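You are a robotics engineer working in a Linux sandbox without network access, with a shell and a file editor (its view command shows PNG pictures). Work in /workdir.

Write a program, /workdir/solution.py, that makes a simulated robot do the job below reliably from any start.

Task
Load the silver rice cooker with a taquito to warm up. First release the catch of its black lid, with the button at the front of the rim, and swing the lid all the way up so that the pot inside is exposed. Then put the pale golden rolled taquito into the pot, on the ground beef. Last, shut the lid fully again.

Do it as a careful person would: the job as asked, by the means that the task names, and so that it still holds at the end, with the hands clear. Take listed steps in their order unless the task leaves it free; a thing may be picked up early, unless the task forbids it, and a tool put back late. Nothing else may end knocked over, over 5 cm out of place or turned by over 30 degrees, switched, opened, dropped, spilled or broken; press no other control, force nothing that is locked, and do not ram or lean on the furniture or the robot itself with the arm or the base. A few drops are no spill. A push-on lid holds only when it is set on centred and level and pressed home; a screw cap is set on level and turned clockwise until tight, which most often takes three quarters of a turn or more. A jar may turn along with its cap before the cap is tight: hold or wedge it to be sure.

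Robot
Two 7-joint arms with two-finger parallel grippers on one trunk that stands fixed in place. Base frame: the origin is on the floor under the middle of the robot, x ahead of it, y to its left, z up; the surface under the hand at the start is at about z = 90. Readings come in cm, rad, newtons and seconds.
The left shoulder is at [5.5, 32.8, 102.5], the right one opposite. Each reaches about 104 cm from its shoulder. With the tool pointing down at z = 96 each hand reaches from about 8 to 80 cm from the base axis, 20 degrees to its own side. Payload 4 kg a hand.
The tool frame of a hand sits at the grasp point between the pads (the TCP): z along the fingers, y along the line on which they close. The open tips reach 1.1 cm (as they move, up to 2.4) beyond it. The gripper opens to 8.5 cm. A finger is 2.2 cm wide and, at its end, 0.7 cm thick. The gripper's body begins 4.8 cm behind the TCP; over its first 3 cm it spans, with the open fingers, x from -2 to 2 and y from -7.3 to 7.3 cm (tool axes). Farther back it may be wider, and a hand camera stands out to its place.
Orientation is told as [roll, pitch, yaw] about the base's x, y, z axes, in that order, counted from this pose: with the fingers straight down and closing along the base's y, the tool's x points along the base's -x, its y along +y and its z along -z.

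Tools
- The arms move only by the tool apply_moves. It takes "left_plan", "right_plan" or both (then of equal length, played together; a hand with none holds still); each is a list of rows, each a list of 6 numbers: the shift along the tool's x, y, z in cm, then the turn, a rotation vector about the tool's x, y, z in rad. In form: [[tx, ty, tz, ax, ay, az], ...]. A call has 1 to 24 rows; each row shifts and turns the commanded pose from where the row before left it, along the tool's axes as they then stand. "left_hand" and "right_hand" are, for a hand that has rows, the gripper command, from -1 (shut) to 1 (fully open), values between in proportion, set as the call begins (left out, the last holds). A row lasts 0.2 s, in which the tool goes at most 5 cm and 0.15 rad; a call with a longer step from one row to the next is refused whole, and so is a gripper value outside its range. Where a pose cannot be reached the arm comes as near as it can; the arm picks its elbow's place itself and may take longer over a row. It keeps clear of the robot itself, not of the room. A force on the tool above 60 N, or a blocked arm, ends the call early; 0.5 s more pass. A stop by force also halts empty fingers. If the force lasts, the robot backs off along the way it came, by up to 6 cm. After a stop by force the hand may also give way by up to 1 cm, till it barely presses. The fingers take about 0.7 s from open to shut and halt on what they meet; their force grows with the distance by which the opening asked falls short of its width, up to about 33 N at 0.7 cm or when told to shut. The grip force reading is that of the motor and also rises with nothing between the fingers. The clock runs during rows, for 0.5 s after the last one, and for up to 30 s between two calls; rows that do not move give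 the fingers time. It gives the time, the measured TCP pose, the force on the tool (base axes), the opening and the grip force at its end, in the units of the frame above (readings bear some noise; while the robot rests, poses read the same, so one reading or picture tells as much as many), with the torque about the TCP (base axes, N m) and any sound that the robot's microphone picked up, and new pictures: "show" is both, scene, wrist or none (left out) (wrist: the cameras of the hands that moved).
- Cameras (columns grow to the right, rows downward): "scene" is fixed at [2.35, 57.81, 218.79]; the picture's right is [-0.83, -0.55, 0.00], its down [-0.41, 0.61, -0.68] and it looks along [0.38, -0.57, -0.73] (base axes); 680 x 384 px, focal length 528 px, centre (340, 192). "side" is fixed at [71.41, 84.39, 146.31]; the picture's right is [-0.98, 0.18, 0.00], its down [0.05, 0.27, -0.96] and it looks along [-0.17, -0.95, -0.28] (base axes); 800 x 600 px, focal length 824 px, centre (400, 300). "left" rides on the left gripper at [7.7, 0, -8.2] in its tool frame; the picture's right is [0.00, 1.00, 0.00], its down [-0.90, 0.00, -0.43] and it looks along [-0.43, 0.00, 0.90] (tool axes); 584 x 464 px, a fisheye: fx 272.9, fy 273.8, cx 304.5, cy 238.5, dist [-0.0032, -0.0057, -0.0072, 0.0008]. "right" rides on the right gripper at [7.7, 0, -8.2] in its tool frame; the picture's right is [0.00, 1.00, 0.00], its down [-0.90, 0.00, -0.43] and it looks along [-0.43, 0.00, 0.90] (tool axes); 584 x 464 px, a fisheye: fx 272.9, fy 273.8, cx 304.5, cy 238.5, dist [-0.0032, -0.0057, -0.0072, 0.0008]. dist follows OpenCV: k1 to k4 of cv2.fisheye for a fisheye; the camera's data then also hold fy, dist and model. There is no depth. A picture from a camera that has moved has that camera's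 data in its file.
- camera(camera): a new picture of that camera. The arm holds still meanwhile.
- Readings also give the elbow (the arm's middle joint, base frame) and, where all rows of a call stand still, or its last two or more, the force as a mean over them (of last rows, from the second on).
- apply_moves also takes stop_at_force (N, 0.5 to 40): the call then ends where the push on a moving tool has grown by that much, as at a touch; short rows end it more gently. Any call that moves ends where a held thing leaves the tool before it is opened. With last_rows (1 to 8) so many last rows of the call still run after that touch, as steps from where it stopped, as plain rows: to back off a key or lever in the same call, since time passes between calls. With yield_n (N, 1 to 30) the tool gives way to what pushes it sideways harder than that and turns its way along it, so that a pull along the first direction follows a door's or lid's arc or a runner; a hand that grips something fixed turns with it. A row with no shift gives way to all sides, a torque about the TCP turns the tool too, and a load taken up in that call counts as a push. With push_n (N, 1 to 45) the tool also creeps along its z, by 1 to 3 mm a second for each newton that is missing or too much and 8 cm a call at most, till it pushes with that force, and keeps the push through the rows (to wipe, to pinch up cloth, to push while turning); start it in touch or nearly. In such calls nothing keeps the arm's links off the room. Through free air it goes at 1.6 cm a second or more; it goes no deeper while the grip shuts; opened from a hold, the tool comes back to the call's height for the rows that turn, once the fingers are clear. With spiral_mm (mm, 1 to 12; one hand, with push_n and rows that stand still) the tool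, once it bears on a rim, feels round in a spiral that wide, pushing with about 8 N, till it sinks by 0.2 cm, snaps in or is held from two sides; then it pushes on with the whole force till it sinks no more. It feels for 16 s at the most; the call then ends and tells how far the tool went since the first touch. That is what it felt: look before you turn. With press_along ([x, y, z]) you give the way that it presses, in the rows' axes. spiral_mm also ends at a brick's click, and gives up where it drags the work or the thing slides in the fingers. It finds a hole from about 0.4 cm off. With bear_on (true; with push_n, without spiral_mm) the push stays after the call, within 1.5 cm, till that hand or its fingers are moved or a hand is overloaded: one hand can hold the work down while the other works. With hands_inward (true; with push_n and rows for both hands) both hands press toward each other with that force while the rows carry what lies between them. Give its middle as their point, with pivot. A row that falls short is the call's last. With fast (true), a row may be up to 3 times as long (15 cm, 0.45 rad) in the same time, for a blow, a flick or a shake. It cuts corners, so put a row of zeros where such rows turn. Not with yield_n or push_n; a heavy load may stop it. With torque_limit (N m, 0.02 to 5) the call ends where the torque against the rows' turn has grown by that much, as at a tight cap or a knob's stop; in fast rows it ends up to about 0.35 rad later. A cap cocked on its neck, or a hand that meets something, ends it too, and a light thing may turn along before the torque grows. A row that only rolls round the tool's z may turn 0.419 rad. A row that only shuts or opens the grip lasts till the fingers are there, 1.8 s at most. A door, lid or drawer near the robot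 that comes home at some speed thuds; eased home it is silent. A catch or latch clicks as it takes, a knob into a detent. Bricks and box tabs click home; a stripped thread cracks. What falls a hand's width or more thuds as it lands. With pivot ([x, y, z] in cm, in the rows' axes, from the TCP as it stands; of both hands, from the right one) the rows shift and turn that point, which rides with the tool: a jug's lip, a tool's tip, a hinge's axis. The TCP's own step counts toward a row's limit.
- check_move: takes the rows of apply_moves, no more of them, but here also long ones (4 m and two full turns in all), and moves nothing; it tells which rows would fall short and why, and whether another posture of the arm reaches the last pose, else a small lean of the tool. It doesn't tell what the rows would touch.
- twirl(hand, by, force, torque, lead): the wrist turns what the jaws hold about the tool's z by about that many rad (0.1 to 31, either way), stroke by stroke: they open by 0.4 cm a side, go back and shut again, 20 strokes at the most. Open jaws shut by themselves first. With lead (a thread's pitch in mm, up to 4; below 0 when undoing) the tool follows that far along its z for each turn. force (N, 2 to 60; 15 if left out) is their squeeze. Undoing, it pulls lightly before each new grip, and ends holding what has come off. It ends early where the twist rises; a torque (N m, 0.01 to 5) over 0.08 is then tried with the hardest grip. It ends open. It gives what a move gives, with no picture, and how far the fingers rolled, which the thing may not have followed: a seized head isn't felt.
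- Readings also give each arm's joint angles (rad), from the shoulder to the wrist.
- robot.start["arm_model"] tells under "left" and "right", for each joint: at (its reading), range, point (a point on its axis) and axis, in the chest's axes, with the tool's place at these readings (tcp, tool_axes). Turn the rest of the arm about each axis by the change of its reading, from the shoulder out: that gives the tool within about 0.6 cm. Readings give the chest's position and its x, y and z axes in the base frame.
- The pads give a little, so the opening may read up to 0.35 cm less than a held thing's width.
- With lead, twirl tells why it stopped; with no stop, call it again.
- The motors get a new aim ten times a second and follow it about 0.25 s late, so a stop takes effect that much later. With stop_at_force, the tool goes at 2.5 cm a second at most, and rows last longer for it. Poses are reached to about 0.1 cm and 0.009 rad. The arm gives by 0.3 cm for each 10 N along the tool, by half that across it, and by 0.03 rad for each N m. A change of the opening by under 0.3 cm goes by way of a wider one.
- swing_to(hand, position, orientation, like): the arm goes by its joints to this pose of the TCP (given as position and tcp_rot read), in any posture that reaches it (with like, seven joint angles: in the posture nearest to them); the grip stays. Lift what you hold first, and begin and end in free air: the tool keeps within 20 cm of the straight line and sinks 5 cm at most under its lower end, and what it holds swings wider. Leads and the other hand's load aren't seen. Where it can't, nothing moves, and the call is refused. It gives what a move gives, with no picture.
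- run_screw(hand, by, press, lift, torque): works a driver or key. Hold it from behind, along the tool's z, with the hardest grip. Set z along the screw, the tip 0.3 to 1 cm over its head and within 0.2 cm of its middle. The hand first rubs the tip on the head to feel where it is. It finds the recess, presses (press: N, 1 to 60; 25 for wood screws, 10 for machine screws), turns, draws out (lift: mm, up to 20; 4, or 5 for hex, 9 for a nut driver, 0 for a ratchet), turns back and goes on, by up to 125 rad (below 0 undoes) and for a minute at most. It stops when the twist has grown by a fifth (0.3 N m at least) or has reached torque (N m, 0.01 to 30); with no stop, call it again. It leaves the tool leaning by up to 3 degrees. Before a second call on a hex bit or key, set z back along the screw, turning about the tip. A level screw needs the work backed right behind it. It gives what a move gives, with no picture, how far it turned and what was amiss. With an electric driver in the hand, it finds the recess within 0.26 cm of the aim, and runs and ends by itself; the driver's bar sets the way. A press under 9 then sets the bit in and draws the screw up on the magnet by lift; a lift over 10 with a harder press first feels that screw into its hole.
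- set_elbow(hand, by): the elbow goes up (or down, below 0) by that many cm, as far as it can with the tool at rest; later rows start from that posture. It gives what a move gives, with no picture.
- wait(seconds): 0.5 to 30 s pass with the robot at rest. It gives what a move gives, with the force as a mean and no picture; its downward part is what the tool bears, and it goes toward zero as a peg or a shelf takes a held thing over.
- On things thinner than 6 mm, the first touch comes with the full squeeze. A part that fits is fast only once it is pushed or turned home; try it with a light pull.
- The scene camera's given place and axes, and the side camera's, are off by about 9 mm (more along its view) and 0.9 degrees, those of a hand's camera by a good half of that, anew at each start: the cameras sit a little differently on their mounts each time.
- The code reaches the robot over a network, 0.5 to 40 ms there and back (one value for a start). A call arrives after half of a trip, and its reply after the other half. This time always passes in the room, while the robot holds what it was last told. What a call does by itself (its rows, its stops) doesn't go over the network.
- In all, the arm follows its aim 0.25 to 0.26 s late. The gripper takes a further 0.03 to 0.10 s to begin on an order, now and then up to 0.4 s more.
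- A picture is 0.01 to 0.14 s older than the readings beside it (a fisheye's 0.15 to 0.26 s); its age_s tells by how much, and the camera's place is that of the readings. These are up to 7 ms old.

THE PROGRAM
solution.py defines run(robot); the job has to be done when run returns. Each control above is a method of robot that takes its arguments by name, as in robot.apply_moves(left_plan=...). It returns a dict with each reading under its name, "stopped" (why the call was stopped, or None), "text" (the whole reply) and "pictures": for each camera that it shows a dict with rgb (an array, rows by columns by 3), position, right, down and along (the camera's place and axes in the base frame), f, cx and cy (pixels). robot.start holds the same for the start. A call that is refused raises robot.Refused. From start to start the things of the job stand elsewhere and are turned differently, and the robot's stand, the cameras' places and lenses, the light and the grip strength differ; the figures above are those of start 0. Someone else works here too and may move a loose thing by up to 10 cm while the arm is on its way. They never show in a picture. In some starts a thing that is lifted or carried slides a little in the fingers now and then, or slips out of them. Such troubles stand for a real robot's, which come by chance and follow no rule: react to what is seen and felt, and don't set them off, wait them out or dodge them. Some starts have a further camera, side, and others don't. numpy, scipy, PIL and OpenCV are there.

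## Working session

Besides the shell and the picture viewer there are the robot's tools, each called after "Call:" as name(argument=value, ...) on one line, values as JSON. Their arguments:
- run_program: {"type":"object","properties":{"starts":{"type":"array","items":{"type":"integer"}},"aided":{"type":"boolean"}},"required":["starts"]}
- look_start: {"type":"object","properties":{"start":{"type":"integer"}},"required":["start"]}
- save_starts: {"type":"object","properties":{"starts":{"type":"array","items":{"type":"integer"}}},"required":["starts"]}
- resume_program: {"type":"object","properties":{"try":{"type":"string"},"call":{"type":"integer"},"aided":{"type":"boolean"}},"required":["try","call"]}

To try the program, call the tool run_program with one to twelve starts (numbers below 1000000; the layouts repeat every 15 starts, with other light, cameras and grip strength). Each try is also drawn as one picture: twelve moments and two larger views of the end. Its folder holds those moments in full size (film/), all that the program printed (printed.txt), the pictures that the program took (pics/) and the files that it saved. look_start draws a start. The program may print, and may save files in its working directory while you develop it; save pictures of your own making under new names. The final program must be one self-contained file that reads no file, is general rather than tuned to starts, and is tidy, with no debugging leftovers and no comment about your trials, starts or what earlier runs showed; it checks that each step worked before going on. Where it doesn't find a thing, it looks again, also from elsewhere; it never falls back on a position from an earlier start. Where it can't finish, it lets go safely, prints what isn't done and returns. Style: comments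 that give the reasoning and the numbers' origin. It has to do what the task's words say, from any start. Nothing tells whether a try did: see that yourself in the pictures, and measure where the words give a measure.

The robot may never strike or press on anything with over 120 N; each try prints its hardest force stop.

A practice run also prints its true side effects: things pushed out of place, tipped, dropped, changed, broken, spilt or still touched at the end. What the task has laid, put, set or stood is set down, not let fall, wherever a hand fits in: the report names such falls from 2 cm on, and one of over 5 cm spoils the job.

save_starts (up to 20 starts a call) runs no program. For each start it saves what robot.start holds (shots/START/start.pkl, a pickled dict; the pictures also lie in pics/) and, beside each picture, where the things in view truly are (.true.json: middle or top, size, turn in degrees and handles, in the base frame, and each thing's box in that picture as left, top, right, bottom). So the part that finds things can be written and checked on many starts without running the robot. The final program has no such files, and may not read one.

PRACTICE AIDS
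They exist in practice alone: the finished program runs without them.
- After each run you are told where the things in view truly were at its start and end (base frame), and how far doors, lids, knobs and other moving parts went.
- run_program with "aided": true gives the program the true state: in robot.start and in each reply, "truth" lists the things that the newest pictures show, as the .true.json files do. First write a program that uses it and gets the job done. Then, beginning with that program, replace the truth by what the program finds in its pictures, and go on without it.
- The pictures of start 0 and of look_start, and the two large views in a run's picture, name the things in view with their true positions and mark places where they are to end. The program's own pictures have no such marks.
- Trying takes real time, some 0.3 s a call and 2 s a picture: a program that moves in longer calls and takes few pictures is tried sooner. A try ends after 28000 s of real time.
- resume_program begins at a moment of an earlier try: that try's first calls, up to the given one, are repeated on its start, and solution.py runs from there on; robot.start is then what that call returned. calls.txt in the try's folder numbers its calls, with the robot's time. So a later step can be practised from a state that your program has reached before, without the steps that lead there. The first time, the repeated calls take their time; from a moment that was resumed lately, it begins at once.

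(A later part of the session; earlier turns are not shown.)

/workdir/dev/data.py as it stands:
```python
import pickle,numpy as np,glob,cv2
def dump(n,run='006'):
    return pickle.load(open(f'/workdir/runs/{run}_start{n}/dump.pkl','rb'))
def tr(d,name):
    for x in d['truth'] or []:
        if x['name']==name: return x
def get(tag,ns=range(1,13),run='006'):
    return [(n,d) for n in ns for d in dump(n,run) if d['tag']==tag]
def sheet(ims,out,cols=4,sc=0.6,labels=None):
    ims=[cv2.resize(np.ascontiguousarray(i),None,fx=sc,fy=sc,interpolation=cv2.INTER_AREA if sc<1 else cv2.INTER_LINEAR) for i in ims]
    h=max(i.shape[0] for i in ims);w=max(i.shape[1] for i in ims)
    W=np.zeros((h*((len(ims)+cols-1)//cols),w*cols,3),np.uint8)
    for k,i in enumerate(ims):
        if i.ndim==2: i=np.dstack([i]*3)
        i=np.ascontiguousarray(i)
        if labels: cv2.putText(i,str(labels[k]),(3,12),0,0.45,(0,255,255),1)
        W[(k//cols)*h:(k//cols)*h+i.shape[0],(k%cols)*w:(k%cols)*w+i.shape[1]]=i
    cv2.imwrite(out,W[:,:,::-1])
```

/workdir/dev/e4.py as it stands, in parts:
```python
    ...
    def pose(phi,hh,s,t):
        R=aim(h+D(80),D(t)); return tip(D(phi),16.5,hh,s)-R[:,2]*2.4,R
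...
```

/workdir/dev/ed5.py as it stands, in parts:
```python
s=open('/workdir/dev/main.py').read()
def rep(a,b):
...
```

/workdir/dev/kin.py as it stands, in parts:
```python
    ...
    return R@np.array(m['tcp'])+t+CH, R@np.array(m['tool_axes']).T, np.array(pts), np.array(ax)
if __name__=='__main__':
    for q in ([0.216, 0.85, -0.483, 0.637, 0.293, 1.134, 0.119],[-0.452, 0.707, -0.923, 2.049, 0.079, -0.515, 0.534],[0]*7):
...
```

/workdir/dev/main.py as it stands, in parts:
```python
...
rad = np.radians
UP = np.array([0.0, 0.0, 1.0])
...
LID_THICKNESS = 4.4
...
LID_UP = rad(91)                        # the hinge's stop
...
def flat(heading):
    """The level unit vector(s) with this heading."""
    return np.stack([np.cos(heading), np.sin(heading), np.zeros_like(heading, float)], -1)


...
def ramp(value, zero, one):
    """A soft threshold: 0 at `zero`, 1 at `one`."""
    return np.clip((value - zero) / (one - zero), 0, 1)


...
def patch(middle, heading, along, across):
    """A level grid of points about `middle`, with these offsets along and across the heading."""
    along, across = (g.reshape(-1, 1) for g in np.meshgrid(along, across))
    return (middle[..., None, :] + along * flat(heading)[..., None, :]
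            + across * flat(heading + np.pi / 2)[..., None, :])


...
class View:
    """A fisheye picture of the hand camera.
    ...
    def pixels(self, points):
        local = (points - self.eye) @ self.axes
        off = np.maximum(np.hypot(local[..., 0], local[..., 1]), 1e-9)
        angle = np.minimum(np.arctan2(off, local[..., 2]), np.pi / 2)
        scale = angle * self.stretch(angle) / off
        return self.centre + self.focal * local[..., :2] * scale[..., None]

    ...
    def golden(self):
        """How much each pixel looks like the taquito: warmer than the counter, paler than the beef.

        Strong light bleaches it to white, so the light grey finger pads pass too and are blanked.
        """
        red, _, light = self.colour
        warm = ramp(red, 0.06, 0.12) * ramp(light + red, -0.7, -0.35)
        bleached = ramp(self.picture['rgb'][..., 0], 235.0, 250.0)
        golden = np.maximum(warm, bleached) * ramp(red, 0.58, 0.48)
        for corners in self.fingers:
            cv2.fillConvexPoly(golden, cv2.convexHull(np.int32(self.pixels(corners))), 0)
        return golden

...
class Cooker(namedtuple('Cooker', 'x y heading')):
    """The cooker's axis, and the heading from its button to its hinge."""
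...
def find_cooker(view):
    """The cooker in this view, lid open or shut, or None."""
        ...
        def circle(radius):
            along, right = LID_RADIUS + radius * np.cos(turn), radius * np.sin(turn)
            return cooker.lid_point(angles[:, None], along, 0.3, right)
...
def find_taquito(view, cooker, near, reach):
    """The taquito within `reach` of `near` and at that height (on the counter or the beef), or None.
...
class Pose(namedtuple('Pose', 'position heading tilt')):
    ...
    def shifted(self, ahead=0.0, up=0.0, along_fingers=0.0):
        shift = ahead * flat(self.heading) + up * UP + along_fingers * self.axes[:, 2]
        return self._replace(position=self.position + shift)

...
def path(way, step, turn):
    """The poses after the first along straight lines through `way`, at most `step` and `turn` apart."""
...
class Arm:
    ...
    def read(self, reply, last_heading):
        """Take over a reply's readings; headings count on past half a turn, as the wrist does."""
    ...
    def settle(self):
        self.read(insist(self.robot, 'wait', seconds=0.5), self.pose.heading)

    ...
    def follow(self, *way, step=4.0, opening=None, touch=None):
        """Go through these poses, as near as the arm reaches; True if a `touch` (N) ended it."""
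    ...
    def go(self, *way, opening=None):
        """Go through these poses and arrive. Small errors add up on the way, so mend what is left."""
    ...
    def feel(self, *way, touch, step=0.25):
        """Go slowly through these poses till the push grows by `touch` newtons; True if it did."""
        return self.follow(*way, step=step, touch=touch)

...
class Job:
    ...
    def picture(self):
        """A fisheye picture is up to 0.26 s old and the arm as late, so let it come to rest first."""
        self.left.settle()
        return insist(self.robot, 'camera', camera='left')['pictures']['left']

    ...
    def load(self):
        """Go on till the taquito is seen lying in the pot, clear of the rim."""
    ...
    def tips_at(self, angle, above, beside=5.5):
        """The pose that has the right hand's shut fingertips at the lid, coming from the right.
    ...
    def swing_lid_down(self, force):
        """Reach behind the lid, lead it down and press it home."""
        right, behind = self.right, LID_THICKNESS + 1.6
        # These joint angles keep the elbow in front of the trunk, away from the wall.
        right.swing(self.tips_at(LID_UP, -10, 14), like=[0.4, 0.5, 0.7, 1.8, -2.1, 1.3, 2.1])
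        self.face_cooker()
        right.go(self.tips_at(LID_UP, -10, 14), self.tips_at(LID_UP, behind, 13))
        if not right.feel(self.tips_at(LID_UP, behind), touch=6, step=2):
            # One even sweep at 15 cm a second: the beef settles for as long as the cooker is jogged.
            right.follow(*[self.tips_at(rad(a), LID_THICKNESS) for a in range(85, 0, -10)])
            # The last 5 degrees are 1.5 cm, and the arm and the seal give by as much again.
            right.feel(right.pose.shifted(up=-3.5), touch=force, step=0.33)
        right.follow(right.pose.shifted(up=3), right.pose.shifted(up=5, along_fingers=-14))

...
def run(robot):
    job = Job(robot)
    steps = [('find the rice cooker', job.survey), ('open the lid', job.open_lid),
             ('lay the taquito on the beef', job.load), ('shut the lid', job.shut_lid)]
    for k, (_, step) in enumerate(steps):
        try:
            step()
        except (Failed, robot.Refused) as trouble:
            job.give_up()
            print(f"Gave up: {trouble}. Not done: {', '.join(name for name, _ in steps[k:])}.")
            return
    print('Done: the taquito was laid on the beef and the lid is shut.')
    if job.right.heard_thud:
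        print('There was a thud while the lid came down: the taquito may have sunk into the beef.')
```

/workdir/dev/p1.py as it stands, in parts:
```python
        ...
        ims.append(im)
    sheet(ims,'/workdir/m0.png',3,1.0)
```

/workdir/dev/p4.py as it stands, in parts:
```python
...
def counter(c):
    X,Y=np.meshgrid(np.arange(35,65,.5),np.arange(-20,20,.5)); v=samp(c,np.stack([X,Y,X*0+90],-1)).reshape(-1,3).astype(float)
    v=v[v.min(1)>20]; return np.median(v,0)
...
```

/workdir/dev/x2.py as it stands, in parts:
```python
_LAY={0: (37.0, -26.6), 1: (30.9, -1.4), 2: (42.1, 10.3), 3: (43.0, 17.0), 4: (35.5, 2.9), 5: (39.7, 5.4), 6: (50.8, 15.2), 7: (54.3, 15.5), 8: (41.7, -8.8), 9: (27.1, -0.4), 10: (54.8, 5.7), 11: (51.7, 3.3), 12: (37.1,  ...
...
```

View /workdir/runs/020_start116/film.png

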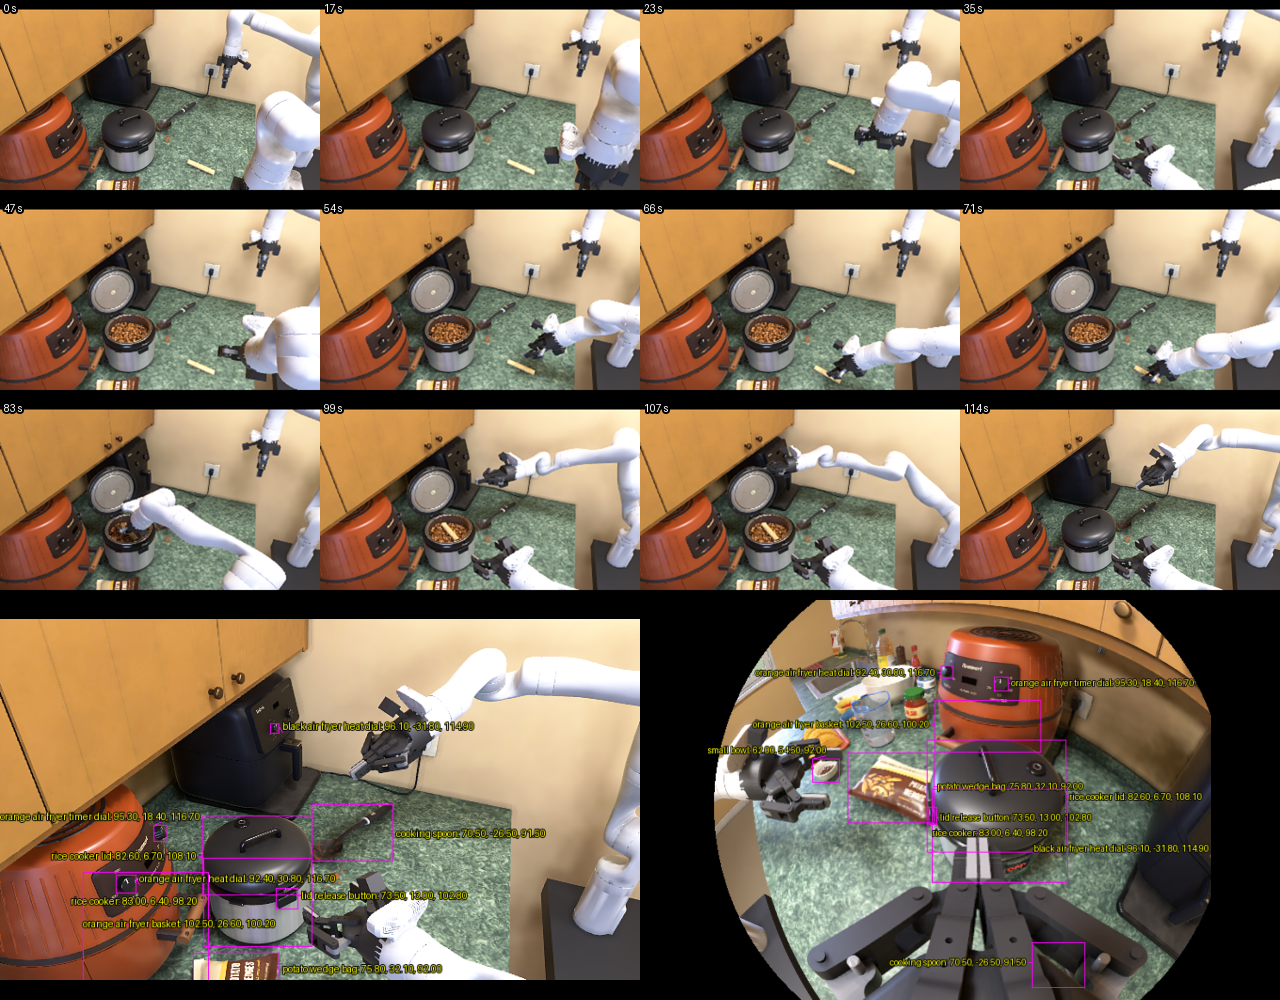

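```bash
cd /workdir; cat > dev/tab2.py <<'E'
import glob,re,numpy as np
for d in sorted(glob.glob('/workdir/runs/0*_start*')):
    try: L=open(d+'/log.txt').read().split('\n')
    except OSError: continue
    T=[np.array(re.findall(r'-?[\d.]+',l.split('[')[1].split(']')[0]),float) for l in L if l.strip().startswith('find_taquito [')]
    if not T: continue
    c=[t for t in T if t[2]<92]
    moved=[round(float(np.linalg.norm(a-b)),1) for a,b in zip(c,c[1:]) if np.linalg.norm(a-b)>1]
    slip=sum('left the tool' in l for l in L)
    th=[l.split()[1] for l in L if 'thud' in l]
    click=sum('click' in l and 'right hand' in l for l in L)
    print(d.split('/')[-1],'moved',moved,'slips',slip,'thud',th,'latched',click, 'inj' if any(l.startswith('INJ') for l in L) else '')
E
python3 dev/tab2.py; ls runs | head -60 | tr '\n' ' '
```

```text
009_start3 moved [] slips 0 thud [] latched 0 
010_start0 moved [7.3] slips 0 thud [] latched 1 
010_start14 moved [] slips 0 thud [] latched 1 
010_start3 moved [] slips 0 thud [] latched 1 
011_start11 moved [] slips 0 thud [] latched 0 
011_start25 moved [] slips 0 thud [] latched 0 
011_start32 moved [7.8] slips 0 thud [] latched 0 
011_start39 moved [] slips 0 thud [] latched 0 
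011_start4 moved [5.3] slips 1 thud ['65.3'] latched 0 
011_start46 moved [6.0] slips 0 thud [] latched 0 
014_start11 moved [7.2] slips 0 thud ['115.6'] latched 1 
014_start4 moved [] slips 0 thud [] latched 1 
014_start53 moved [] slips 0 thud [] latched 1 
014_start60 moved [9.7] slips 0 thud [] latched 1 
018_start1 moved [] slips 0 thud [] latched 0 inj
018_start10 moved [6.6] slips 0 thud [] latched 0 inj
018_start12 moved [8.8] slips 1 thud ['61.0'] latched 0 inj
018_start2 moved [] slips 0 thud [] latched 0 inj
018_start3 moved [9.0] slips 0 thud [] latched 0 inj
018_start5 moved [] slips 0 thud [] latched 0 inj
018_start6 moved [6.2] slips 0 thud [] latched 0 inj
018_start7 moved [] slips 0 thud [] latched 0 inj
018_start8 moved [12.4, 5.8] slips 1 thud ['68.0'] latched 0 inj
018_start9 moved [] slips 0 thud [] latched 0 inj
019_start1 moved [] slips 0 thud [] latched 1 inj
019_start12 moved [] slips 0 thud [] latched 1 inj
019_start13 moved [8.9] slips 0 thud [] latched 1 inj
019_start14 moved [] slips 0 thud [] latched 0 inj
019_start2 moved [24.9] slips 0 thud [] latched 1 inj
019_start3 moved [5.1, 9.3] slips 0 thud ['78.0', '150.3'] latched 1 inj
019_start5 moved [8.9] slips 0 thud [] latched 0 inj
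019_start6 moved [] slips 0 thud [] latched 1 inj
019_start7 moved [] slips 0 thud [] latched 1 inj
019_start9 moved [5.3] slips 0 thud [] latched 0 inj
020_start105 moved [] slips 0 thud [] latched 1 
020_start106 moved [] slips 0 thud [] latched 1 
020_start107 moved [8.0, 8.2] slips 1 thud ['76.8'] latched 1 
020_start108 moved [1.6, 2.3] slips 0 thud [] latched 1 
020_start109 moved [] slips 0 thud [] latched 1 
020_start110 moved [] slips 0 thud [] latched 1 
020_start111 moved [] slips 0 thud [] latched 1 
020_start112 moved [] slips 0 thud [] latched 1 
020_start113 moved [] slips 0 thud [] latched 1 
020_start114 moved [] slips 0 thud [] latched 1 
020_start115 moved [] slips 0 thud [] latched 1 
020_start116 moved [7.3] slips 0 thud ['108.9'] latched 1 
002_start0 003_start0 004_start0 005_start0 006_start1 006_start10 006_start11 006_start12 006_start2 006_start3 006_start4 006_start5 006_start6 006_start7 006_start8 006_start9 007_start13 007_start14 007_start16 007_start18 007_start19 007_start23 008_start3 009_start3 010_start0 010_start14 010_start3 011_start11 011_start25 011_start32 011_start39 011_start4 011_start46 012_start11 013_start11 014_start11 014_start4 014_start53 014_start60 015_start11 016_start11 017_start11 018_start1 018_start10 018_start12 018_start2 018_start3 018_start5 018_start6 018_start7 018_start8 018_start9 019_start1 019_start12 019_start13 019_start14 019_start2 019_start3 019_start5 019_start6 
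```

```bash
cd /workdir; tail -16 runs/020_start116/calls.txt; cat > dev/r1.py <<'E'
import sys; sys.path.insert(0,'/workdir/dev')
import pickle, numpy as np, main
D=pickle.load(open('/workdir/runs/020_start116/dump.pkl','rb'))
v=main.View(D['views'][16]['pic'],D['mount'],D['counter'])
print(repr(tuple(float(x) for x in main.find_cooker(v))))
E
python3 dev/r1.py
```

```text
65 89.8 s apply_moves
66 90.8 s wait
67 90.9 s camera
68 92.5 s apply_moves
69 99.4 s swing_to
70 100.1 s apply_moves
71 101.1 s wait
72 101.1 s camera
73 103.0 s apply_moves
74 106.6 s apply_moves
75 108.9 s apply_moves
76 110.9 s apply_moves
77 112.5 s apply_moves
78 113.2 s apply_moves
79 114.2 s wait
80 114.2 s camera
(82.65, 6.750000000000002, -0.5944787246915152)
```

```bash
cd /workdir; cat > dev/y0.py <<'E'

import time as _tm
def _setup(robot):
    job=Job(robot); job.cooker=Cooker(82.65, 6.750000000000002, -0.5944787246915152)
    am=robot.apply_moves
    class R:
        Refused=robot.Refused; start=robot.start
        def __getattr__(s,k):
            def g(**kw):
                t=_tm.time(); r=getattr(robot,k)(**kw)
                if k!='camera': print(k,r['clock'],r['right_position'],r['right_wrist_force'],[l for l in r['text'].split('\n') if 'heard' in l],'wall',round(_tm.time()-t,1))
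                return r
            return g
    job.right.robot=job.left.robot=R()
    return job
def _tq(robot):
    r=robot.camera(camera='scene')
    print('    ',[(x['name'],x['centre'],x.get('tilt'),x.get('now')) for x in r.get('truth') or [] if x['name'] in('taquito','rice cooker lid')])
E
cat > dev/y1.py <<'E'
def run(robot):
    job=_setup(robot); right=job.right
    right.follow(*[job.tips_at(rad(a), LID_THICKNESS) for a in range(85, 0, -10)])
    right.feel(right.pose.shifted(up=-3.5), touch=8, step=0.33)
    _tq(robot)
E
cat dev/main.py dev/y0.py dev/y1.py > solution.py
```

```text
(no output)
```

Call:
resume_program(try="020_start116", call=74, aided=true)

```text
start 116: the program ran to its end; ended at 111 s after 3 calls; force stops 0; side effects: rice cooker lid is still touched; picture: runs/021_start116/film.png
truly, at the start (base frame, cm): rice cooker lid middle [82.6, 6.7, 108.1], turned to 1.2 degrees (shut 0.0, open 91.0); taquito middle [51.7, 3.3, 90.9], turned -10.0 degrees; inner pot middle [82.5, 6.8, 99.8], turned -124.0 degrees; black air fryer plug middle [59.0, -53.8, 106.2], turned -180.0 degrees; cooking spoon middle [70.5, -26.5, 91.5], turned 68.0 degrees; small bowl middle [62.0, 54.5, 92.0], turned -90.0 degrees; packet drawer middle [49.6, -33.9, 74.2], slid to 0.0 (shut 0.0, open 34.0); lid release button middle [73.5, 13.0, 102.8], slid to -0.0 (shut 0.0, open 0.4); potato wedge bag middle [75.8, 32.1, 92.0]
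truly, at the end (base frame, cm): rice cooker lid middle [82.5, 6.8, 107.9], turned to -0.0 degrees (shut 0.0, open 91.0); taquito middle [82.1, 6.7, 103.4], turned -35.0 degrees; inner pot middle [82.5, 6.8, 99.8], turned -124.0 degrees; lid release button middle [73.5, 13.0, 102.8], slid to -0.0 (shut 0.0, open 0.4); rice cooker middle [83.0, 6.4, 98.2], turned -124.0 degrees; orange air fryer timer dial middle [95.3, 18.4, 116.7], turned to 0.0 degrees (shut 0.0, open 240.0); potato wedge bag middle [75.8, 32.1, 92.0]; orange air fryer heat dial middle [92.4, 30.8, 116.7], turned to 0.0 degrees (shut 0.0, open 240.0); orange air fryer basket middle [102.5, 26.6, 100.2], turned -77.0 degrees; cooking spoon middle [70.5, -26.5, 91.5], turned 68.0 degrees; small bowl middle [62.0, 54.5, 92.0], turned -90.0 degrees; black air fryer heat dial middle [96.1, -31.8, 114.9], turned to 0.0 degrees (shut 0.0, open 240.0); rice cooker cord middle [109.7, 12.3, 91.9]; orange air fryer middle [107.7, 27.8, 107.0], turned -77.0 degrees; linen drawer middle [49.6, 8.4, 74.2], slid to 0.0 (shut 0.0, open 34.0)
truly, parts that move: rice cooker lid turns from 0 (shut) to 91 (open) degrees: 1.2 at the start, -0 to 91 on the way, -0 at the end; packet drawer slides from 0 (shut) to 340 (open) mm: 0 at the start, 0 to 0 on the way, 0 at the end; lid release button slides from 0 (shut) to 4 (open) mm: -0 at the start, -0 to 3 on the way, -0 at the end; linen drawer slides from 0 (shut) to 340 (open) mm: 0 at the start, 0 to 0 on the way, 0 at the end; orange air fryer heat dial turns from 0 (shut) to 240 (open) degrees: 0 at the start, 0 to 0 on the way, 0 at the end; orange air fryer timer dial turns from 0 (shut) to 240 (open) degrees: 0 at the start, 0 to 0 on the way, 0 at the end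; black air fryer heat dial turns from 0 (shut) to 240 (open) degrees: 0 at the start, 0 to 0 on the way, 0 at the end; black air fryer timer dial turns from 0 (shut) to 240 (open) degrees: 0 at the start, 0 to 0 on the way, 0 at the end
apply_moves 108.9 [73.73, 3.53, 112.64] [0.4, -1.0, -0.2] [] wall 146.3
apply_moves 111.0 [73.9, 3.51, 111.63] [0.3, -0.7, 2.9] ['heard: click'] wall 131.4
     [('rice cooker lid', [82.5, 6.8, 107.9], None, -0.0), ('taquito', [82.1, 6.7, 103.4], 13, None)]
```

```bash
cd /workdir; cat > dev/y1.py <<'E'
def run(robot):
    job=_setup(robot); right=job.right
    def waits(n):
        for _ in range(n): right.settle()
    print('touch'); right.follow(job.tips_at(rad(87), LID_THICKNESS),step=0.5); _tq(robot); waits(5); _tq(robot)
    print('one degree'); right.follow(job.tips_at(rad(86), LID_THICKNESS),step=0.5); waits(4); _tq(robot)
    print('slow 5 deg'); right.follow(job.tips_at(rad(81), LID_THICKNESS),step=0.15); waits(2); _tq(robot)
E
cat dev/main.py dev/y0.py dev/y1.py > solution.py
```

```text
(no output)
```

Call:
resume_program(try="020_start116", call=74, aided=true)

```text
start 116: the program ran to its end; ended at 123 s after 18 calls; force stops 0; side effects: rice cooker lid is still touched; picture: runs/022_start116/film.png
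truly, at the start (base frame, cm): rice cooker lid middle [82.6, 6.7, 108.1], turned to 1.2 degrees (shut 0.0, open 91.0); taquito middle [51.7, 3.3, 90.9], turned -10.0 degrees; inner pot middle [82.5, 6.8, 99.8], turned -124.0 degrees; black air fryer plug middle [59.0, -53.8, 106.2], turned -180.0 degrees; cooking spoon middle [70.5, -26.5, 91.5], turned 68.0 degrees; small bowl middle [62.0, 54.5, 92.0], turned -90.0 degrees; packet drawer middle [49.6, -33.9, 74.2], slid to 0.0 (shut 0.0, open 34.0); lid release button middle [73.5, 13.0, 102.8], slid to -0.0 (shut 0.0, open 0.4); potato wedge bag middle [75.8, 32.1, 92.0]
truly, at the end (base frame, cm): rice cooker lid middle [91.4, 0.7, 116.8], turned to 78.0 degrees (shut 0.0, open 91.0); taquito middle [82.1, 6.7, 103.4], turned -35.0 degrees; inner pot middle [82.5, 6.8, 99.8], turned -124.0 degrees; lid release button middle [73.5, 13.0, 102.8], slid to -0.0 (shut 0.0, open 0.4); orange air fryer timer dial middle [95.3, 18.4, 116.7], turned to 0.0 degrees (shut 0.0, open 240.0); black air fryer heat dial middle [96.1, -31.8, 114.9], turned to 0.0 degrees (shut 0.0, open 240.0); potato wedge bag middle [75.8, 32.1, 92.0]; rice cooker middle [83.0, 6.4, 98.2], turned -125.0 degrees; orange air fryer heat dial middle [92.4, 30.8, 116.7], turned to 0.0 degrees (shut 0.0, open 240.0); black air fryer timer dial middle [96.1, -41.8, 114.9], turned to 0.0 degrees (shut 0.0, open 240.0); black air fryer middle [111.0, -36.8, 107.6], turned -90.0 degrees; black air fryer basket middle [106.4, -36.8, 101.7], turned -90.0 degrees; orange air fryer basket middle [102.5, 26.6, 100.2], turned -77.0 degrees; small bowl middle [62.0, 54.5, 92.0], turned -90.0 degrees; orange air fryer middle [107.7, 27.8, 107.0], turned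 -77.0 degrees; rice cooker cord middle [109.7, 12.3, 91.9]
truly, parts that move: rice cooker lid turns from 0 (shut) to 91 (open) degrees: 1.2 at the start, 1.2 to 91 on the way, 78 at the end; packet drawer slides from 0 (shut) to 340 (open) mm: 0 at the start, 0 to 0 on the way, 0 at the end; lid release button slides from 0 (shut) to 4 (open) mm: -0 at the start, -0 to -0 on the way, -0 at the end; black air fryer heat dial turns from 0 (shut) to 240 (open) degrees: 0 at the start, 0 to 0 on the way, 0 at the end; orange air fryer timer dial turns from 0 (shut) to 240 (open) degrees: 0 at the start, 0 to 0 on the way, 0 at the end; orange air fryer heat dial turns from 0 (shut) to 240 (open) degrees: 0 at the start, 0 to 0 on the way, 0 at the end; black air fryer timer dial turns from 0 (shut) to 240 (open) degrees: 0 at the start, 0 to 0 on the way, 0 at the end
touch
apply_moves 108.3 [89.9, -7.67, 122.62] [0.9, -2.0, -0.5] [] wall 79.7
     [('rice cooker lid', [92.5, 0.0, 116.8], None, 84.6), ('taquito', [82.1, 6.7, 103.4], 13, None)]
wait 109.4 [89.93, -7.67, 122.63] [0.4, -0.5, 2.0] [] wall 24.3
wait 110.4 [89.93, -7.68, 122.62] [0.4, -1.1, -0.4] [] wall 2.1
wait 111.4 [89.93, -7.68, 122.62] [0.5, -1.0, 1.3] [] wall 1.9
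wait 112.4 [89.93, -7.68, 122.62] [0.4, -0.8, 0.8] [] wall 1.9
wait 113.5 [89.93, -7.68, 122.62] [0.8, -0.1, 1.2] [] wall 1.9
     [('rice cooker lid', [92.5, 0.0, 116.7], None, 84.7), ('taquito', [82.1, 6.7, 103.4], 13, None)]
one degree
apply_moves 114.4 [89.53, -7.36, 122.57] [1.4, -0.7, 1.5] [] wall 44.6
wait 115.4 [89.51, -7.33, 122.57] [0.3, -0.8, -0.8] [] wall 61.9
wait 116.4 [89.52, -7.32, 122.57] [1.1, -1.2, 0.3] [] wall 2.2
wait 117.4 [89.52, -7.32, 122.57] [-0.1, -0.7, -0.2] [] wall 2.4
wait 118.5 [89.52, -7.32, 122.57] [0.0, -0.2, -0.5] [] wall 2.2
     [('rice cooker lid', [92.1, 0.2, 116.8], None, 82.7), ('taquito', [82.1, 6.7, 103.4], 13, None)]
slow 5 deg
apply_moves 121.0 [88.41, -6.46, 122.93] [0.8, -0.9, -0.2] [] wall 141.6
wait 122.0 [88.44, -6.48, 122.93] [0.3, 0.7, 1.0] [] wall 90.1
wait 123.0 [88.44, -6.49, 122.93] [1.4, 0.3, 0.4] [] wall 75.0
     [('rice cooker lid', [91.4, 0.7, 116.8], None, 78.0), ('taquito', [82.1, 6.7, 103.4], 13, None)]
```

```bash
cd /workdir; tail -22 runs/020_start113/log.txt | cut -c1-150; echo; sed -n 14,34p runs/020_start108/log.txt | cut -c1-150; echo; diff <(cut -d' ' -f4 runs/020_start112/calls.txt) <(cut -d' ' -f4 runs/020_start105/calls.txt) | head; ls runs/020_start113/film
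```

```text
check every row is in reach
   apply_moves 59.0 [41.08, -8.57, 92.33] [0.3, -0.3, 0.5] 5.0 stopped in row 8 (left hand): the force on the tool changed by as much []
pic 10 [ 55.03   9.01 110.25] -34.1
  front_end 6.8
  find_cooker 82.7 6.9 -0.57
pic 11 [ 74.34  12.6  113.22] -34.27
  find_taquito [ 83.15   6.91 103.55] 2.59 0.96
pic 12 [ 62.12  20.87 114.5 ] -34.07
  find_cooker 82.65 6.85 -0.6
pic 13 [ 62.06  21.08 114.21] -34.59
  find_cooker 82.65 6.9 -0.6
   apply_moves 95.1 [91.94, -8.97, 122.21] [0.4, -1.4, 0.6] 0.0 stopped in row 4 (right hand): the force on the tool changed by as muc []
pic 14 [ 62.06  21.09 114.32] -34.59
  find_cooker 82.7 6.9 -0.6
  lid_angle 1.51
pic 15 [ 62.05  21.09 114.32] -34.59
  find_cooker 82.7 6.9 -0.59
   apply_moves 112.3 [73.92, 3.85, 111.65] [-0.8, -0.5, 1.8] 0.0 stopped in row 9 (right hand): the force on the tool changed by as muc ['heard: click
pic 16 [ 62.04  20.71 114.29] -33.61
  find_cooker 82.65 6.9 -0.59
  lid_angle None
  pot_in_sight 0.0

  lid_angle 1.55
pic 7 [ 39.96  22.31 121.91] -79.93
  find_taquito [43.71 17.36 90.95] 1.19 0.79
pic 8 [ 40.09   4.86 122.13] -20.15
  find_taquito [42.96 15.9  90.95] 1.12 0.92
check every row is in reach
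pic 9 [ 41.66  13.44 102.53] 64.27
  find_taquito [42.5  15.03 90.95] 1.09 1.0
pic 10 [41.36 12.75 96.21] 62.16
  find_taquito [43.11 17.23 90.95] 1.19 1.0
check every row is in reach
   apply_moves 62.4 [43.0, 16.6, 92.34] [-0.9, 0.6, -0.1] 5.04 stopped in row 10 (left hand): the force on the tool changed by as muc []
pic 11 [ 44.76   9.01 109.83] -34.63
  front_end 5.6
  find_cooker 72.55 6.8 -0.57
pic 12 [ 64.22  12.46 113.28] -34.5
  find_taquito [ 72.85   6.41 103.55] 2.55 0.75
pic 13 [ 51.8   20.77 114.38] -35.02
  find_cooker 72.6 6.75 -0.6
pic 14 [ 52.09  20.87 114.26] -33.96
  find_cooker 72.6 6.75 -0.59

30,32d29
< apply_moves
< wait
< camera
00_0s.png
01_16s.png
02_22s.png
03_35s.png
04_46s.png
05_53s.png
06_64s.png
07_71s.png
08_88s.png
09_100s.png
10_108s.png
11_116s.png
```

```bash
cd /workdir; cat > dev/y1.py <<'E'
def run(robot):
    job=_setup(robot); right=job.right; home=job.tips_at(LID_UP,6.0)
    print(robot.start['right_position'],robot.start['right_elbow'],home.position)
    for name,d in (('up',3*UP),('back',3*flat(job.cooker.heading)),('left',3*flat(job.cooker.heading+np.pi/2))):
        t=right.feel(home._replace(position=home.position+d),touch=3)
        print(name,t,((right.pose.position-home.position)@d/3).round(2)); right.go(home)
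E
cat dev/main.py dev/y0.py dev/y1.py > solution.py
cat > dev/v2.py <<'E'
import sys; sys.path.insert(0,'/workdir/dev')
from data import *
import main
D=dump(108,'020'); d=D['views']
ims=[]
for k in (7,8,9,10):
    v=main.View(d[k]['pic'],D['mount'],D['counter'])
    c=v.pixels(np.array([43,17,90.95])).astype(int); im=d[k]['pic']['rgb'].copy()
    for p in v.pixels(main.patch(np.array([43,17,90.95]),np.radians(68),[-5.8,5.8],0)): cv2.circle(im,tuple(p.astype(int)),2,(255,0,0),-1)
    x0=max(c[0]-90,0);y0=max(c[1]-110,0); ims.append(im[y0:y0+220,x0:x0+180])
sheet(ims,'/workdir/m0.png',cols=4,sc=1.7,labels=[7,8,9,10])
E
python3 dev/v2.py
```

```text
(no output)
```

Call:
resume_program(try="020_start116", call=74, aided=true)

```text
start 116: the program ran to its end; ended at 116 s after 6 calls; force stops 0; side effects: none; picture: runs/023_start116/film.png
truly, at the start (base frame, cm): rice cooker lid middle [82.6, 6.7, 108.1], turned to 1.2 degrees (shut 0.0, open 91.0); taquito middle [51.7, 3.3, 90.9], turned -10.0 degrees; inner pot middle [82.5, 6.8, 99.8], turned -124.0 degrees; black air fryer plug middle [59.0, -53.8, 106.2], turned -180.0 degrees; cooking spoon middle [70.5, -26.5, 91.5], turned 68.0 degrees; small bowl middle [62.0, 54.5, 92.0], turned -90.0 degrees; packet drawer middle [49.6, -33.9, 74.2], slid to 0.0 (shut 0.0, open 34.0); lid release button middle [73.5, 13.0, 102.8], slid to -0.0 (shut 0.0, open 0.4); potato wedge bag middle [75.8, 32.1, 92.0]
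truly, at the end (base frame, cm): rice cooker lid middle [93.5, -0.7, 116.6], turned to 91.0 degrees (shut 0.0, open 91.0); taquito middle [82.1, 6.7, 103.4], turned -35.0 degrees; inner pot middle [82.5, 6.8, 99.8], turned -124.0 degrees; lid release button middle [73.5, 13.0, 102.8], slid to -0.0 (shut 0.0, open 0.4); black air fryer heat dial middle [96.1, -31.8, 114.9], turned to 0.0 degrees (shut 0.0, open 240.0); orange air fryer timer dial middle [95.3, 18.4, 116.7], turned to 0.0 degrees (shut 0.0, open 240.0); potato wedge bag middle [75.8, 32.1, 92.0]; rice cooker middle [83.0, 6.4, 98.2], turned -124.0 degrees; orange air fryer heat dial middle [92.4, 30.8, 116.7], turned to 0.0 degrees (shut 0.0, open 240.0); black air fryer timer dial middle [96.1, -41.8, 114.9], turned to 0.0 degrees (shut 0.0, open 240.0); black air fryer middle [111.0, -36.8, 107.6], turned -90.0 degrees; black air fryer basket middle [106.4, -36.8, 101.7], turned -90.0 degrees; orange air fryer basket middle [102.5, 26.6, 100.2], turned -77.0 degrees; small bowl middle [62.0, 54.5, 92.0], turned -90.0 degrees; rice cooker cord middle [109.7, 12.3, 91.9]; orange air fryer middle [107.7, 27.8, 107.0], turned -77.0 degrees
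truly, parts that move: rice cooker lid turns from 0 (shut) to 91 (open) degrees: 1.2 at the start, 1.2 to 91 on the way, 91 at the end; packet drawer slides from 0 (shut) to 340 (open) mm: 0 at the start, 0 to 0 on the way, 0 at the end; lid release button slides from 0 (shut) to 4 (open) mm: -0 at the start, -0 to -0 on the way, -0 at the end; black air fryer heat dial turns from 0 (shut) to 240 (open) degrees: 0 at the start, 0 to 0 on the way, 0 at the end; orange air fryer timer dial turns from 0 (shut) to 240 (open) degrees: 0 at the start, 0 to 0 on the way, 0 at the end; orange air fryer heat dial turns from 0 (shut) to 240 (open) degrees: 0 at the start, 0 to 0 on the way, 0 at the end; black air fryer timer dial turns from 0 (shut) to 240 (open) degrees: 0 at the start, 0 to 0 on the way, 0 at the end
[91.76, -9.14, 122.23] [39.3, -24.99, 126.95] [ 92.05801465  -9.09920851 122.20582801]
apply_moves 109.5 [92.18, -9.14, 125.21] [-0.6, 0.7, -0.5] [] wall 4.0
up False 3.0
apply_moves 110.3 [91.96, -9.1, 122.22] [0.4, 1.5, -0.1] [] wall 2.6
apply_moves 113.4 [94.72, -10.84, 122.22] [-0.2, -0.2, 0.1] [] wall 5.8
back False 3.18
apply_moves 114.3 [92.02, -9.0, 122.32] [0.3, -0.4, 1.0] [] wall 1.7
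apply_moves 115.3 [92.14, -8.99, 122.27] [-1.2, -1.8, 0.3] [] wall 2.7
left True 0.14
apply_moves 116.2 [91.97, -8.99, 122.21] [0.1, 0.4, 0.6] [] wall 57.2
```

View /workdir/m0.png

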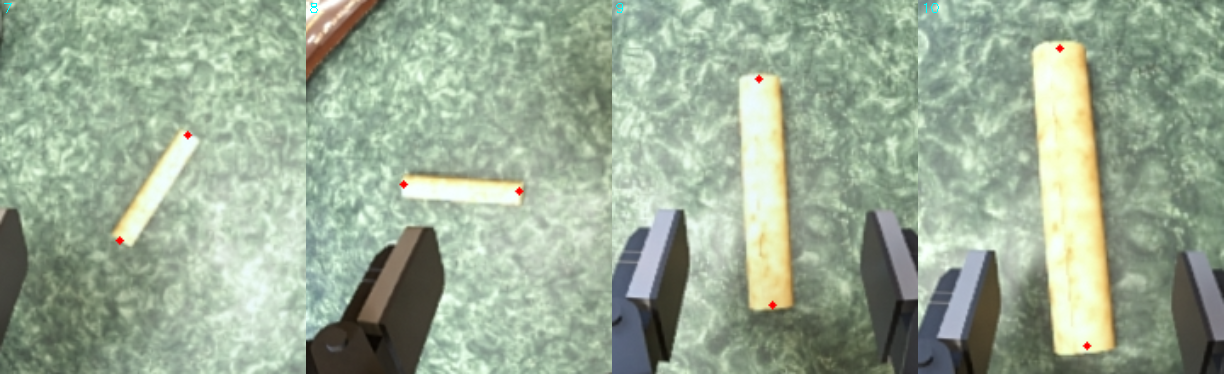

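```bash
cd /workdir; cat > dev/v2.py <<'E'
import sys; sys.path.insert(0,'/workdir/dev')
from data import *
import main
from itertools import product
def view(D,k):
    d=D['views'][k]; half=d['opening']/2
    boxes=[product((-1.3, 1.3), (s * (half - 0.15), s * (half + 1)), (-3, 2.4)) for s in (-1, 1)]
    return main.View(d['pic'],D['mount'],D['counter'],[d['p']+np.array(list(b))@d['R'].T for b in boxes])
if __name__=='__main__':
    D=dump(108,'020'); d=D['views']; print(D['counter'],D['mount'])
    ims=[]
    for k in (7,8,9,10):
        v=view(D,k)
        c=v.pixels(np.array([43,17,90.95])).astype(int); im=(v.golden*255).astype(np.uint8)
        x0=max(c[0]-90,0);y0=max(c[1]-110,0); ims.append(im[y0:y0+220,x0:x0+180])
        print(k,main.find_taquito(v,main.Cooker(72.5,6.75,-0.6),(43,17,90.95),4))
        if k==9:
            for p in v.pixels(main.patch(np.array([43,17,90.95]),np.radians(68),np.arange(-5,5.1,1.25),0)).astype(int): print(d[k]['pic']['rgb'][p[1],p[0]],end=' ')
    sheet(ims,'/workdir/m0.png',cols=4,sc=1.4,labels=[7,8,9,10])
E
python3 dev/v2.py
```

```text
[143. 162. 139.] [-0.04645578 -0.01405187 -0.36525851 -0.00322646 -0.00289745 -0.00637106]
7 Taquito(middle=array([43.70991585, 17.36180688, 90.95      ]), heading=np.float64(1.1897780792872694), score=np.float64(0.8318419813581556))
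8 Taquito(middle=array([42.96365158, 15.90327278, 90.95      ]), heading=np.float64(1.1206322165627196), score=np.float64(0.9619204213534684))
9 Taquito(middle=array([42.49850679, 15.02632004, 90.95      ]), heading=np.float64(1.0865602440207986), score=np.float64(0.9689660265475033))
[233 221 155] [237 244 192] [237 242 179] [234 248 219] [236 249 233] [236 249 221] [236 250 224] [238 250 233] [236 250 224] 10 Taquito(middle=array([43.11054751, 17.22663342, 90.95      ]), heading=np.float64(1.188888730323767), score=np.float64(0.9800512266805848))
```

View /workdir/m0.png

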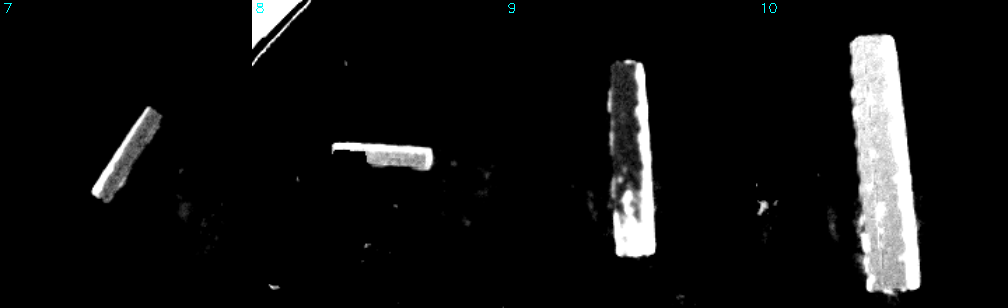

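```bash
cd /workdir; ls shots | tr '\n' ' '; echo; cat > dev/t5.py <<'E'
import sys,glob,pickle; sys.path.insert(0,'/workdir/dev')
from data import *
import main
from v2 import view
from multiprocessing import Pool
from x2lay import _LAY
def items():
    out=[]
    for f in sorted(glob.glob('/workdir/runs/0*_start*/dump.pkl')):
        run,n=f.split('/')[-2].split('_start'); n=int(n)
        if int(run)<9: continue
        out.append((run,n))
    return out
def one(a):
    run,n=a; D=dump(n,run); res=[]
    if D['mount'] is None: return res
    ck=None; last=None
    for k,d in enumerate(D['views']):
        if k<4: continue
        v=view(D,k)
        if ck is None: ck=main.find_cooker(v)
        if abs(d['opening']-5)<0.4 or (k>6 and d['p'][2]>117 and d['p'][0]<47):
            t=tr(d,'taquito')
            if t: c=np.array(t['centre'])
            elif d['truth'] is None and k<=8: c=np.array([*_LAY[n%15],90.95])
            else: c=None
            if c is not None and c[2]>92: continue
            hov=abs(d['opening']-5)<0.4
            if c is None: continue
            if hov and np.linalg.norm((c-d['p'])[:2])>5: continue
            s=main.find_taquito(v,ck,(c[0]+.5,c[1],90.95),4) if hov else main.find_taquito(v,ck,(55,0,90.95),45)
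            rgb=d['pic']['rgb']
            res.append((run,n,k,hov,None if s is None else round(float(np.linalg.norm((s.middle-c)[:2])),2),None if s is None else round(float(s.score),2),int(D['counter'][0]),int(np.percentile(rgb[...,0],99.9))))
    return res
if __name__=='__main__':
    with Pool(8) as p: R=[r for x in p.map(one,items()) for r in x]
    e=np.array([r[4] for r in R if r[4] is not None]); print(len(R),'none',sum(r[4] is None for r in R),'err pct',np.percentile(e,[50,90,97,100]))
    for r in R:
        if r[4] is None or r[4]>0.45 or r[5]<0.85: print(r)
    print('counter',sorted({r[6] for r in R})); print('white',np.percentile([r[7] for r in R],[0,5,25,50,75,100]))
E
head -1 dev/x2.py > dev/x2lay.py; nproc; time python3 dev/t5.py
```

```text
0 1 10 11 12 13 14 15 16 17 18 19 2 3 4 5 6 7 8 9 
2
186 none 8 err pct [0.14   0.39   0.8138 1.7   ]
('010', 0, 7, False, 1.03, 0.98, 138, 255)
('010', 0, 10, False, 0.62, 1.0, 138, 255)
('010', 0, 11, True, 0.69, 1.0, 138, 218)
('014', 60, 7, False, 0.51, 1.0, 115, 241)
('018', 3, 10, False, None, None, 111, 225)
('018', 6, 9, True, None, None, 110, 243)
('018', 7, 7, False, None, None, 128, 255)
('019', 12, 7, False, 0.47, 0.88, 141, 255)
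('019', 12, 10, False, 0.12, 0.77, 141, 255)
('019', 12, 11, False, 0.56, 0.75, 141, 255)
('019', 12, 12, False, None, None, 141, 255)
('019', 13, 13, False, None, None, 122, 247)
('019', 2, 14, False, 1.26, 0.74, 130, 255)
('019', 2, 15, False, 1.2, 0.74, 130, 255)
('019', 2, 16, False, 1.7, 0.63, 130, 251)
('019', 2, 17, False, 0.82, 0.66, 130, 254)
('019', 2, 18, False, 0.79, 0.64, 130, 246)
('019', 2, 19, True, 0.56, 0.74, 130, 247)
('019', 2, 20, True, 0.6, 0.62, 130, 246)
('019', 7, 8, False, None, None, 128, 229)
('019', 9, 9, True, None, None, 111, 228)
('020', 108, 7, False, 0.8, 0.79, 143, 255)
('020', 108, 8, False, 1.1, 0.92, 143, 255)
('020', 112, 7, False, None, None, 126, 255)
counter [110, 111, 113, 114, 115, 117, 119, 121, 122, 125, 126, 127, 128, 130, 137, 138, 141, 143, 144, 146, 150, 152, 164, 168, 177]
white [205.   219.25 240.   255.   255.   255.  ]
real	0m41.193s
user	1m9.268s
sys	0m9.750s
```

```bash
cd /workdir; cat > dev/v3.py <<'E'
import sys; sys.path.insert(0,'/workdir/dev')
from data import *
import main
from v2 import view
from x2lay import _LAY
ims=[];ms=[];lab=[]
for a in sys.argv[1:]:
    run,n,k=a.split(','); n=int(n);k=int(k); D=dump(n,run); d=D['views'][k]; v=view(D,k)
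    t=tr(d,'taquito'); c=np.array(t['centre'] if t else [*_LAY[n%15],90.95])
    p=v.pixels(c).astype(int); x0=min(max(p[0]-80,0),424);y0=min(max(p[1]-100,0),264)
    ims.append(d['pic']['rgb'][y0:y0+200,x0:x0+160]); ms.append((v.golden*255).astype(np.uint8)[y0:y0+200,x0:x0+160]); lab.append(a)
    print(a,D['counter'],d['pic']['rgb'][p[1],p[0]])
sheet(ims+ms,'/workdir/m0.png',cols=len(ims),sc=1.0,labels=lab+lab)
E
python3 dev/v3.py 010,0,7 010,0,11 018,3,10 019,12,11 019,12,12 019,13,13 019,2,16 019,2,20
```

```text
010,0,7 [138. 148. 119.] [246 247 212]
010,0,11 [138. 148. 119.] [212 173 101]
018,3,10 [111. 129. 114.] [217 216 181]
019,12,11 [141. 161. 132.] [253 233 154]
019,12,12 [141. 161. 132.] [255 254 185]
019,13,13 [122. 132. 110.] [58 57 58]
019,2,16 [130. 146. 119.] [246 246 217]
019,2,20 [130. 146. 119.] [245 243 189]
```

View /workdir/m0.png

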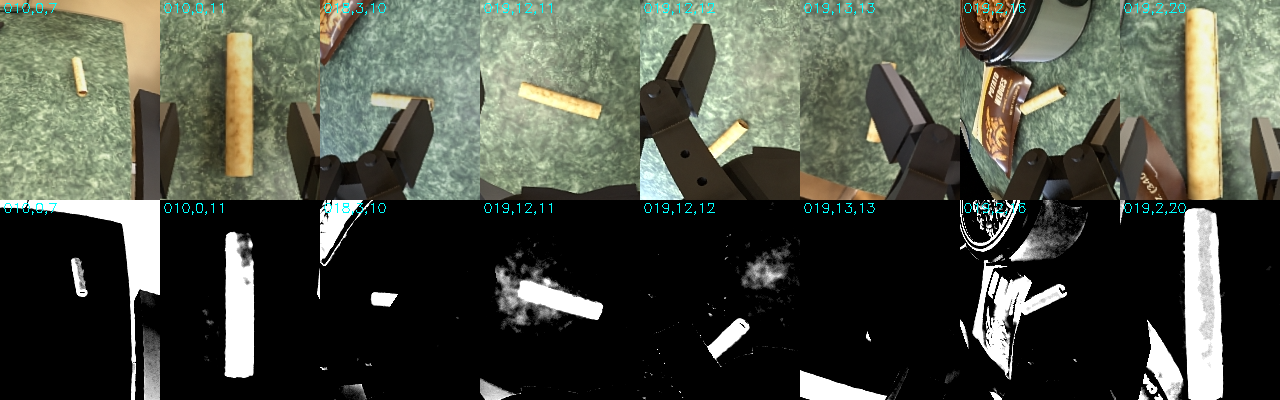

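```bash
cd /workdir; cat > dev/ed6.py <<'E'
s=open('/workdir/dev/main.py').read()
def rep(a,b):
    global s
    assert s.count(a)==1,(s.count(a),a)
    s=s.replace(a,b)
rep('''        Strong light bleaches it to white, so the light grey finger pads pass too and are blanked.
        """
        red, _, light = self.colour
        warm = ramp(red, 0.06, 0.12) * ramp(light + red, -0.7, -0.35)
        bleached = ramp(self.picture['rgb'][..., 0], 235.0, 250.0)
''','''        Strong light bleaches it to white. Then it is at the top of the camera's range, or at least
        outshines the counter round it, whose specks vary by a quarter. The light grey finger pads
        pass for that too, and are blanked.
        """
        red, _, light = self.colour
        warm = ramp(red, 0.06, 0.12) * ramp(light + red, -0.7, -0.35)
        reds = np.ascontiguousarray(self.picture['rgb'][..., 0])
        # The window is over three times as wide as the roll gets in the picture.
        surround = np.maximum(cv2.medianBlur(reds, 151), self.counter[0])
        bleached = np.maximum(ramp(reds, 235.0, 250.0), ramp(reds / surround, 1.25, 1.4))
''')
rep('''        right, behind = self.right, LID_THICKNESS + 1.6
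''','''        right, behind = self.right, LID_THICKNESS + 3     # the fingers' links stand out by 1.6
''')
rep('''    print('Done: the taquito was laid on the beef and the lid is shut.')
    if job.right.heard_thud:
        print('There was a thud while the lid came down: the taquito may have sunk into the beef.')
''','''    if job.right.heard_thud:
        print('The taquito is in the pot and the lid is shut, but there was a thud while the lid came '
              'down: the taquito may have sunk under the beef.')
    else:
        print('Done: the taquito was laid on the beef and the lid is shut.')
''')
open('/workdir/dev/main.py','w').write(s)
E
python3 dev/ed6.py; python3 dev/t5.py; python3 dev/v3.py 010,0,7 010,0,11 020,108,7 020,108,9 020,108,11 019,12,11 019,2,16 019,2,20
```

```text
186 none 8 err pct [0.13   0.3    0.6383 1.53  ]
('014', 60, 7, False, 0.51, 1.0, 115, 241)
('018', 3, 10, False, None, None, 111, 225)
('018', 6, 9, True, None, None, 110, 243)
('018', 7, 7, False, None, None, 128, 255)
('019', 12, 10, False, 0.13, 0.75, 141, 255)
('019', 12, 11, False, 0.59, 0.75, 141, 255)
('019', 12, 12, False, None, None, 141, 255)
('019', 13, 13, False, None, None, 122, 247)
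('019', 2, 14, False, 1.26, 0.74, 130, 255)
('019', 2, 15, False, 1.18, 0.74, 130, 255)
('019', 2, 16, False, 1.53, 0.68, 130, 251)
('019', 2, 17, False, 0.67, 0.75, 130, 254)
('019', 2, 18, False, 0.66, 0.74, 130, 246)
('019', 2, 19, True, 0.27, 0.78, 130, 247)
('019', 2, 20, True, 0.3, 0.72, 130, 246)
('019', 7, 8, False, None, None, 128, 229)
('019', 9, 9, True, None, None, 111, 228)
('020', 108, 8, False, 1.28, 0.98, 143, 255)
('020', 112, 7, False, None, None, 126, 255)
counter [110, 111, 113, 114, 115, 117, 119, 121, 122, 125, 126, 127, 128, 130, 137, 138, 141, 143, 144, 146, 150, 152, 164, 168, 177]
white [205.   219.25 240.   255.   255.   255.  ]
010,0,7 [138. 148. 119.] [246 247 212]
010,0,11 [138. 148. 119.] [212 173 101]
020,108,7 [143. 162. 139.] [240 254 238]
020,108,9 [143. 162. 139.] [236 249 233]
020,108,11 [143. 162. 139.] [43 36 26]
019,12,11 [141. 161. 132.] [253 233 154]
019,2,16 [130. 146. 119.] [246 246 217]
019,2,20 [130. 146. 119.] [245 243 189]
```

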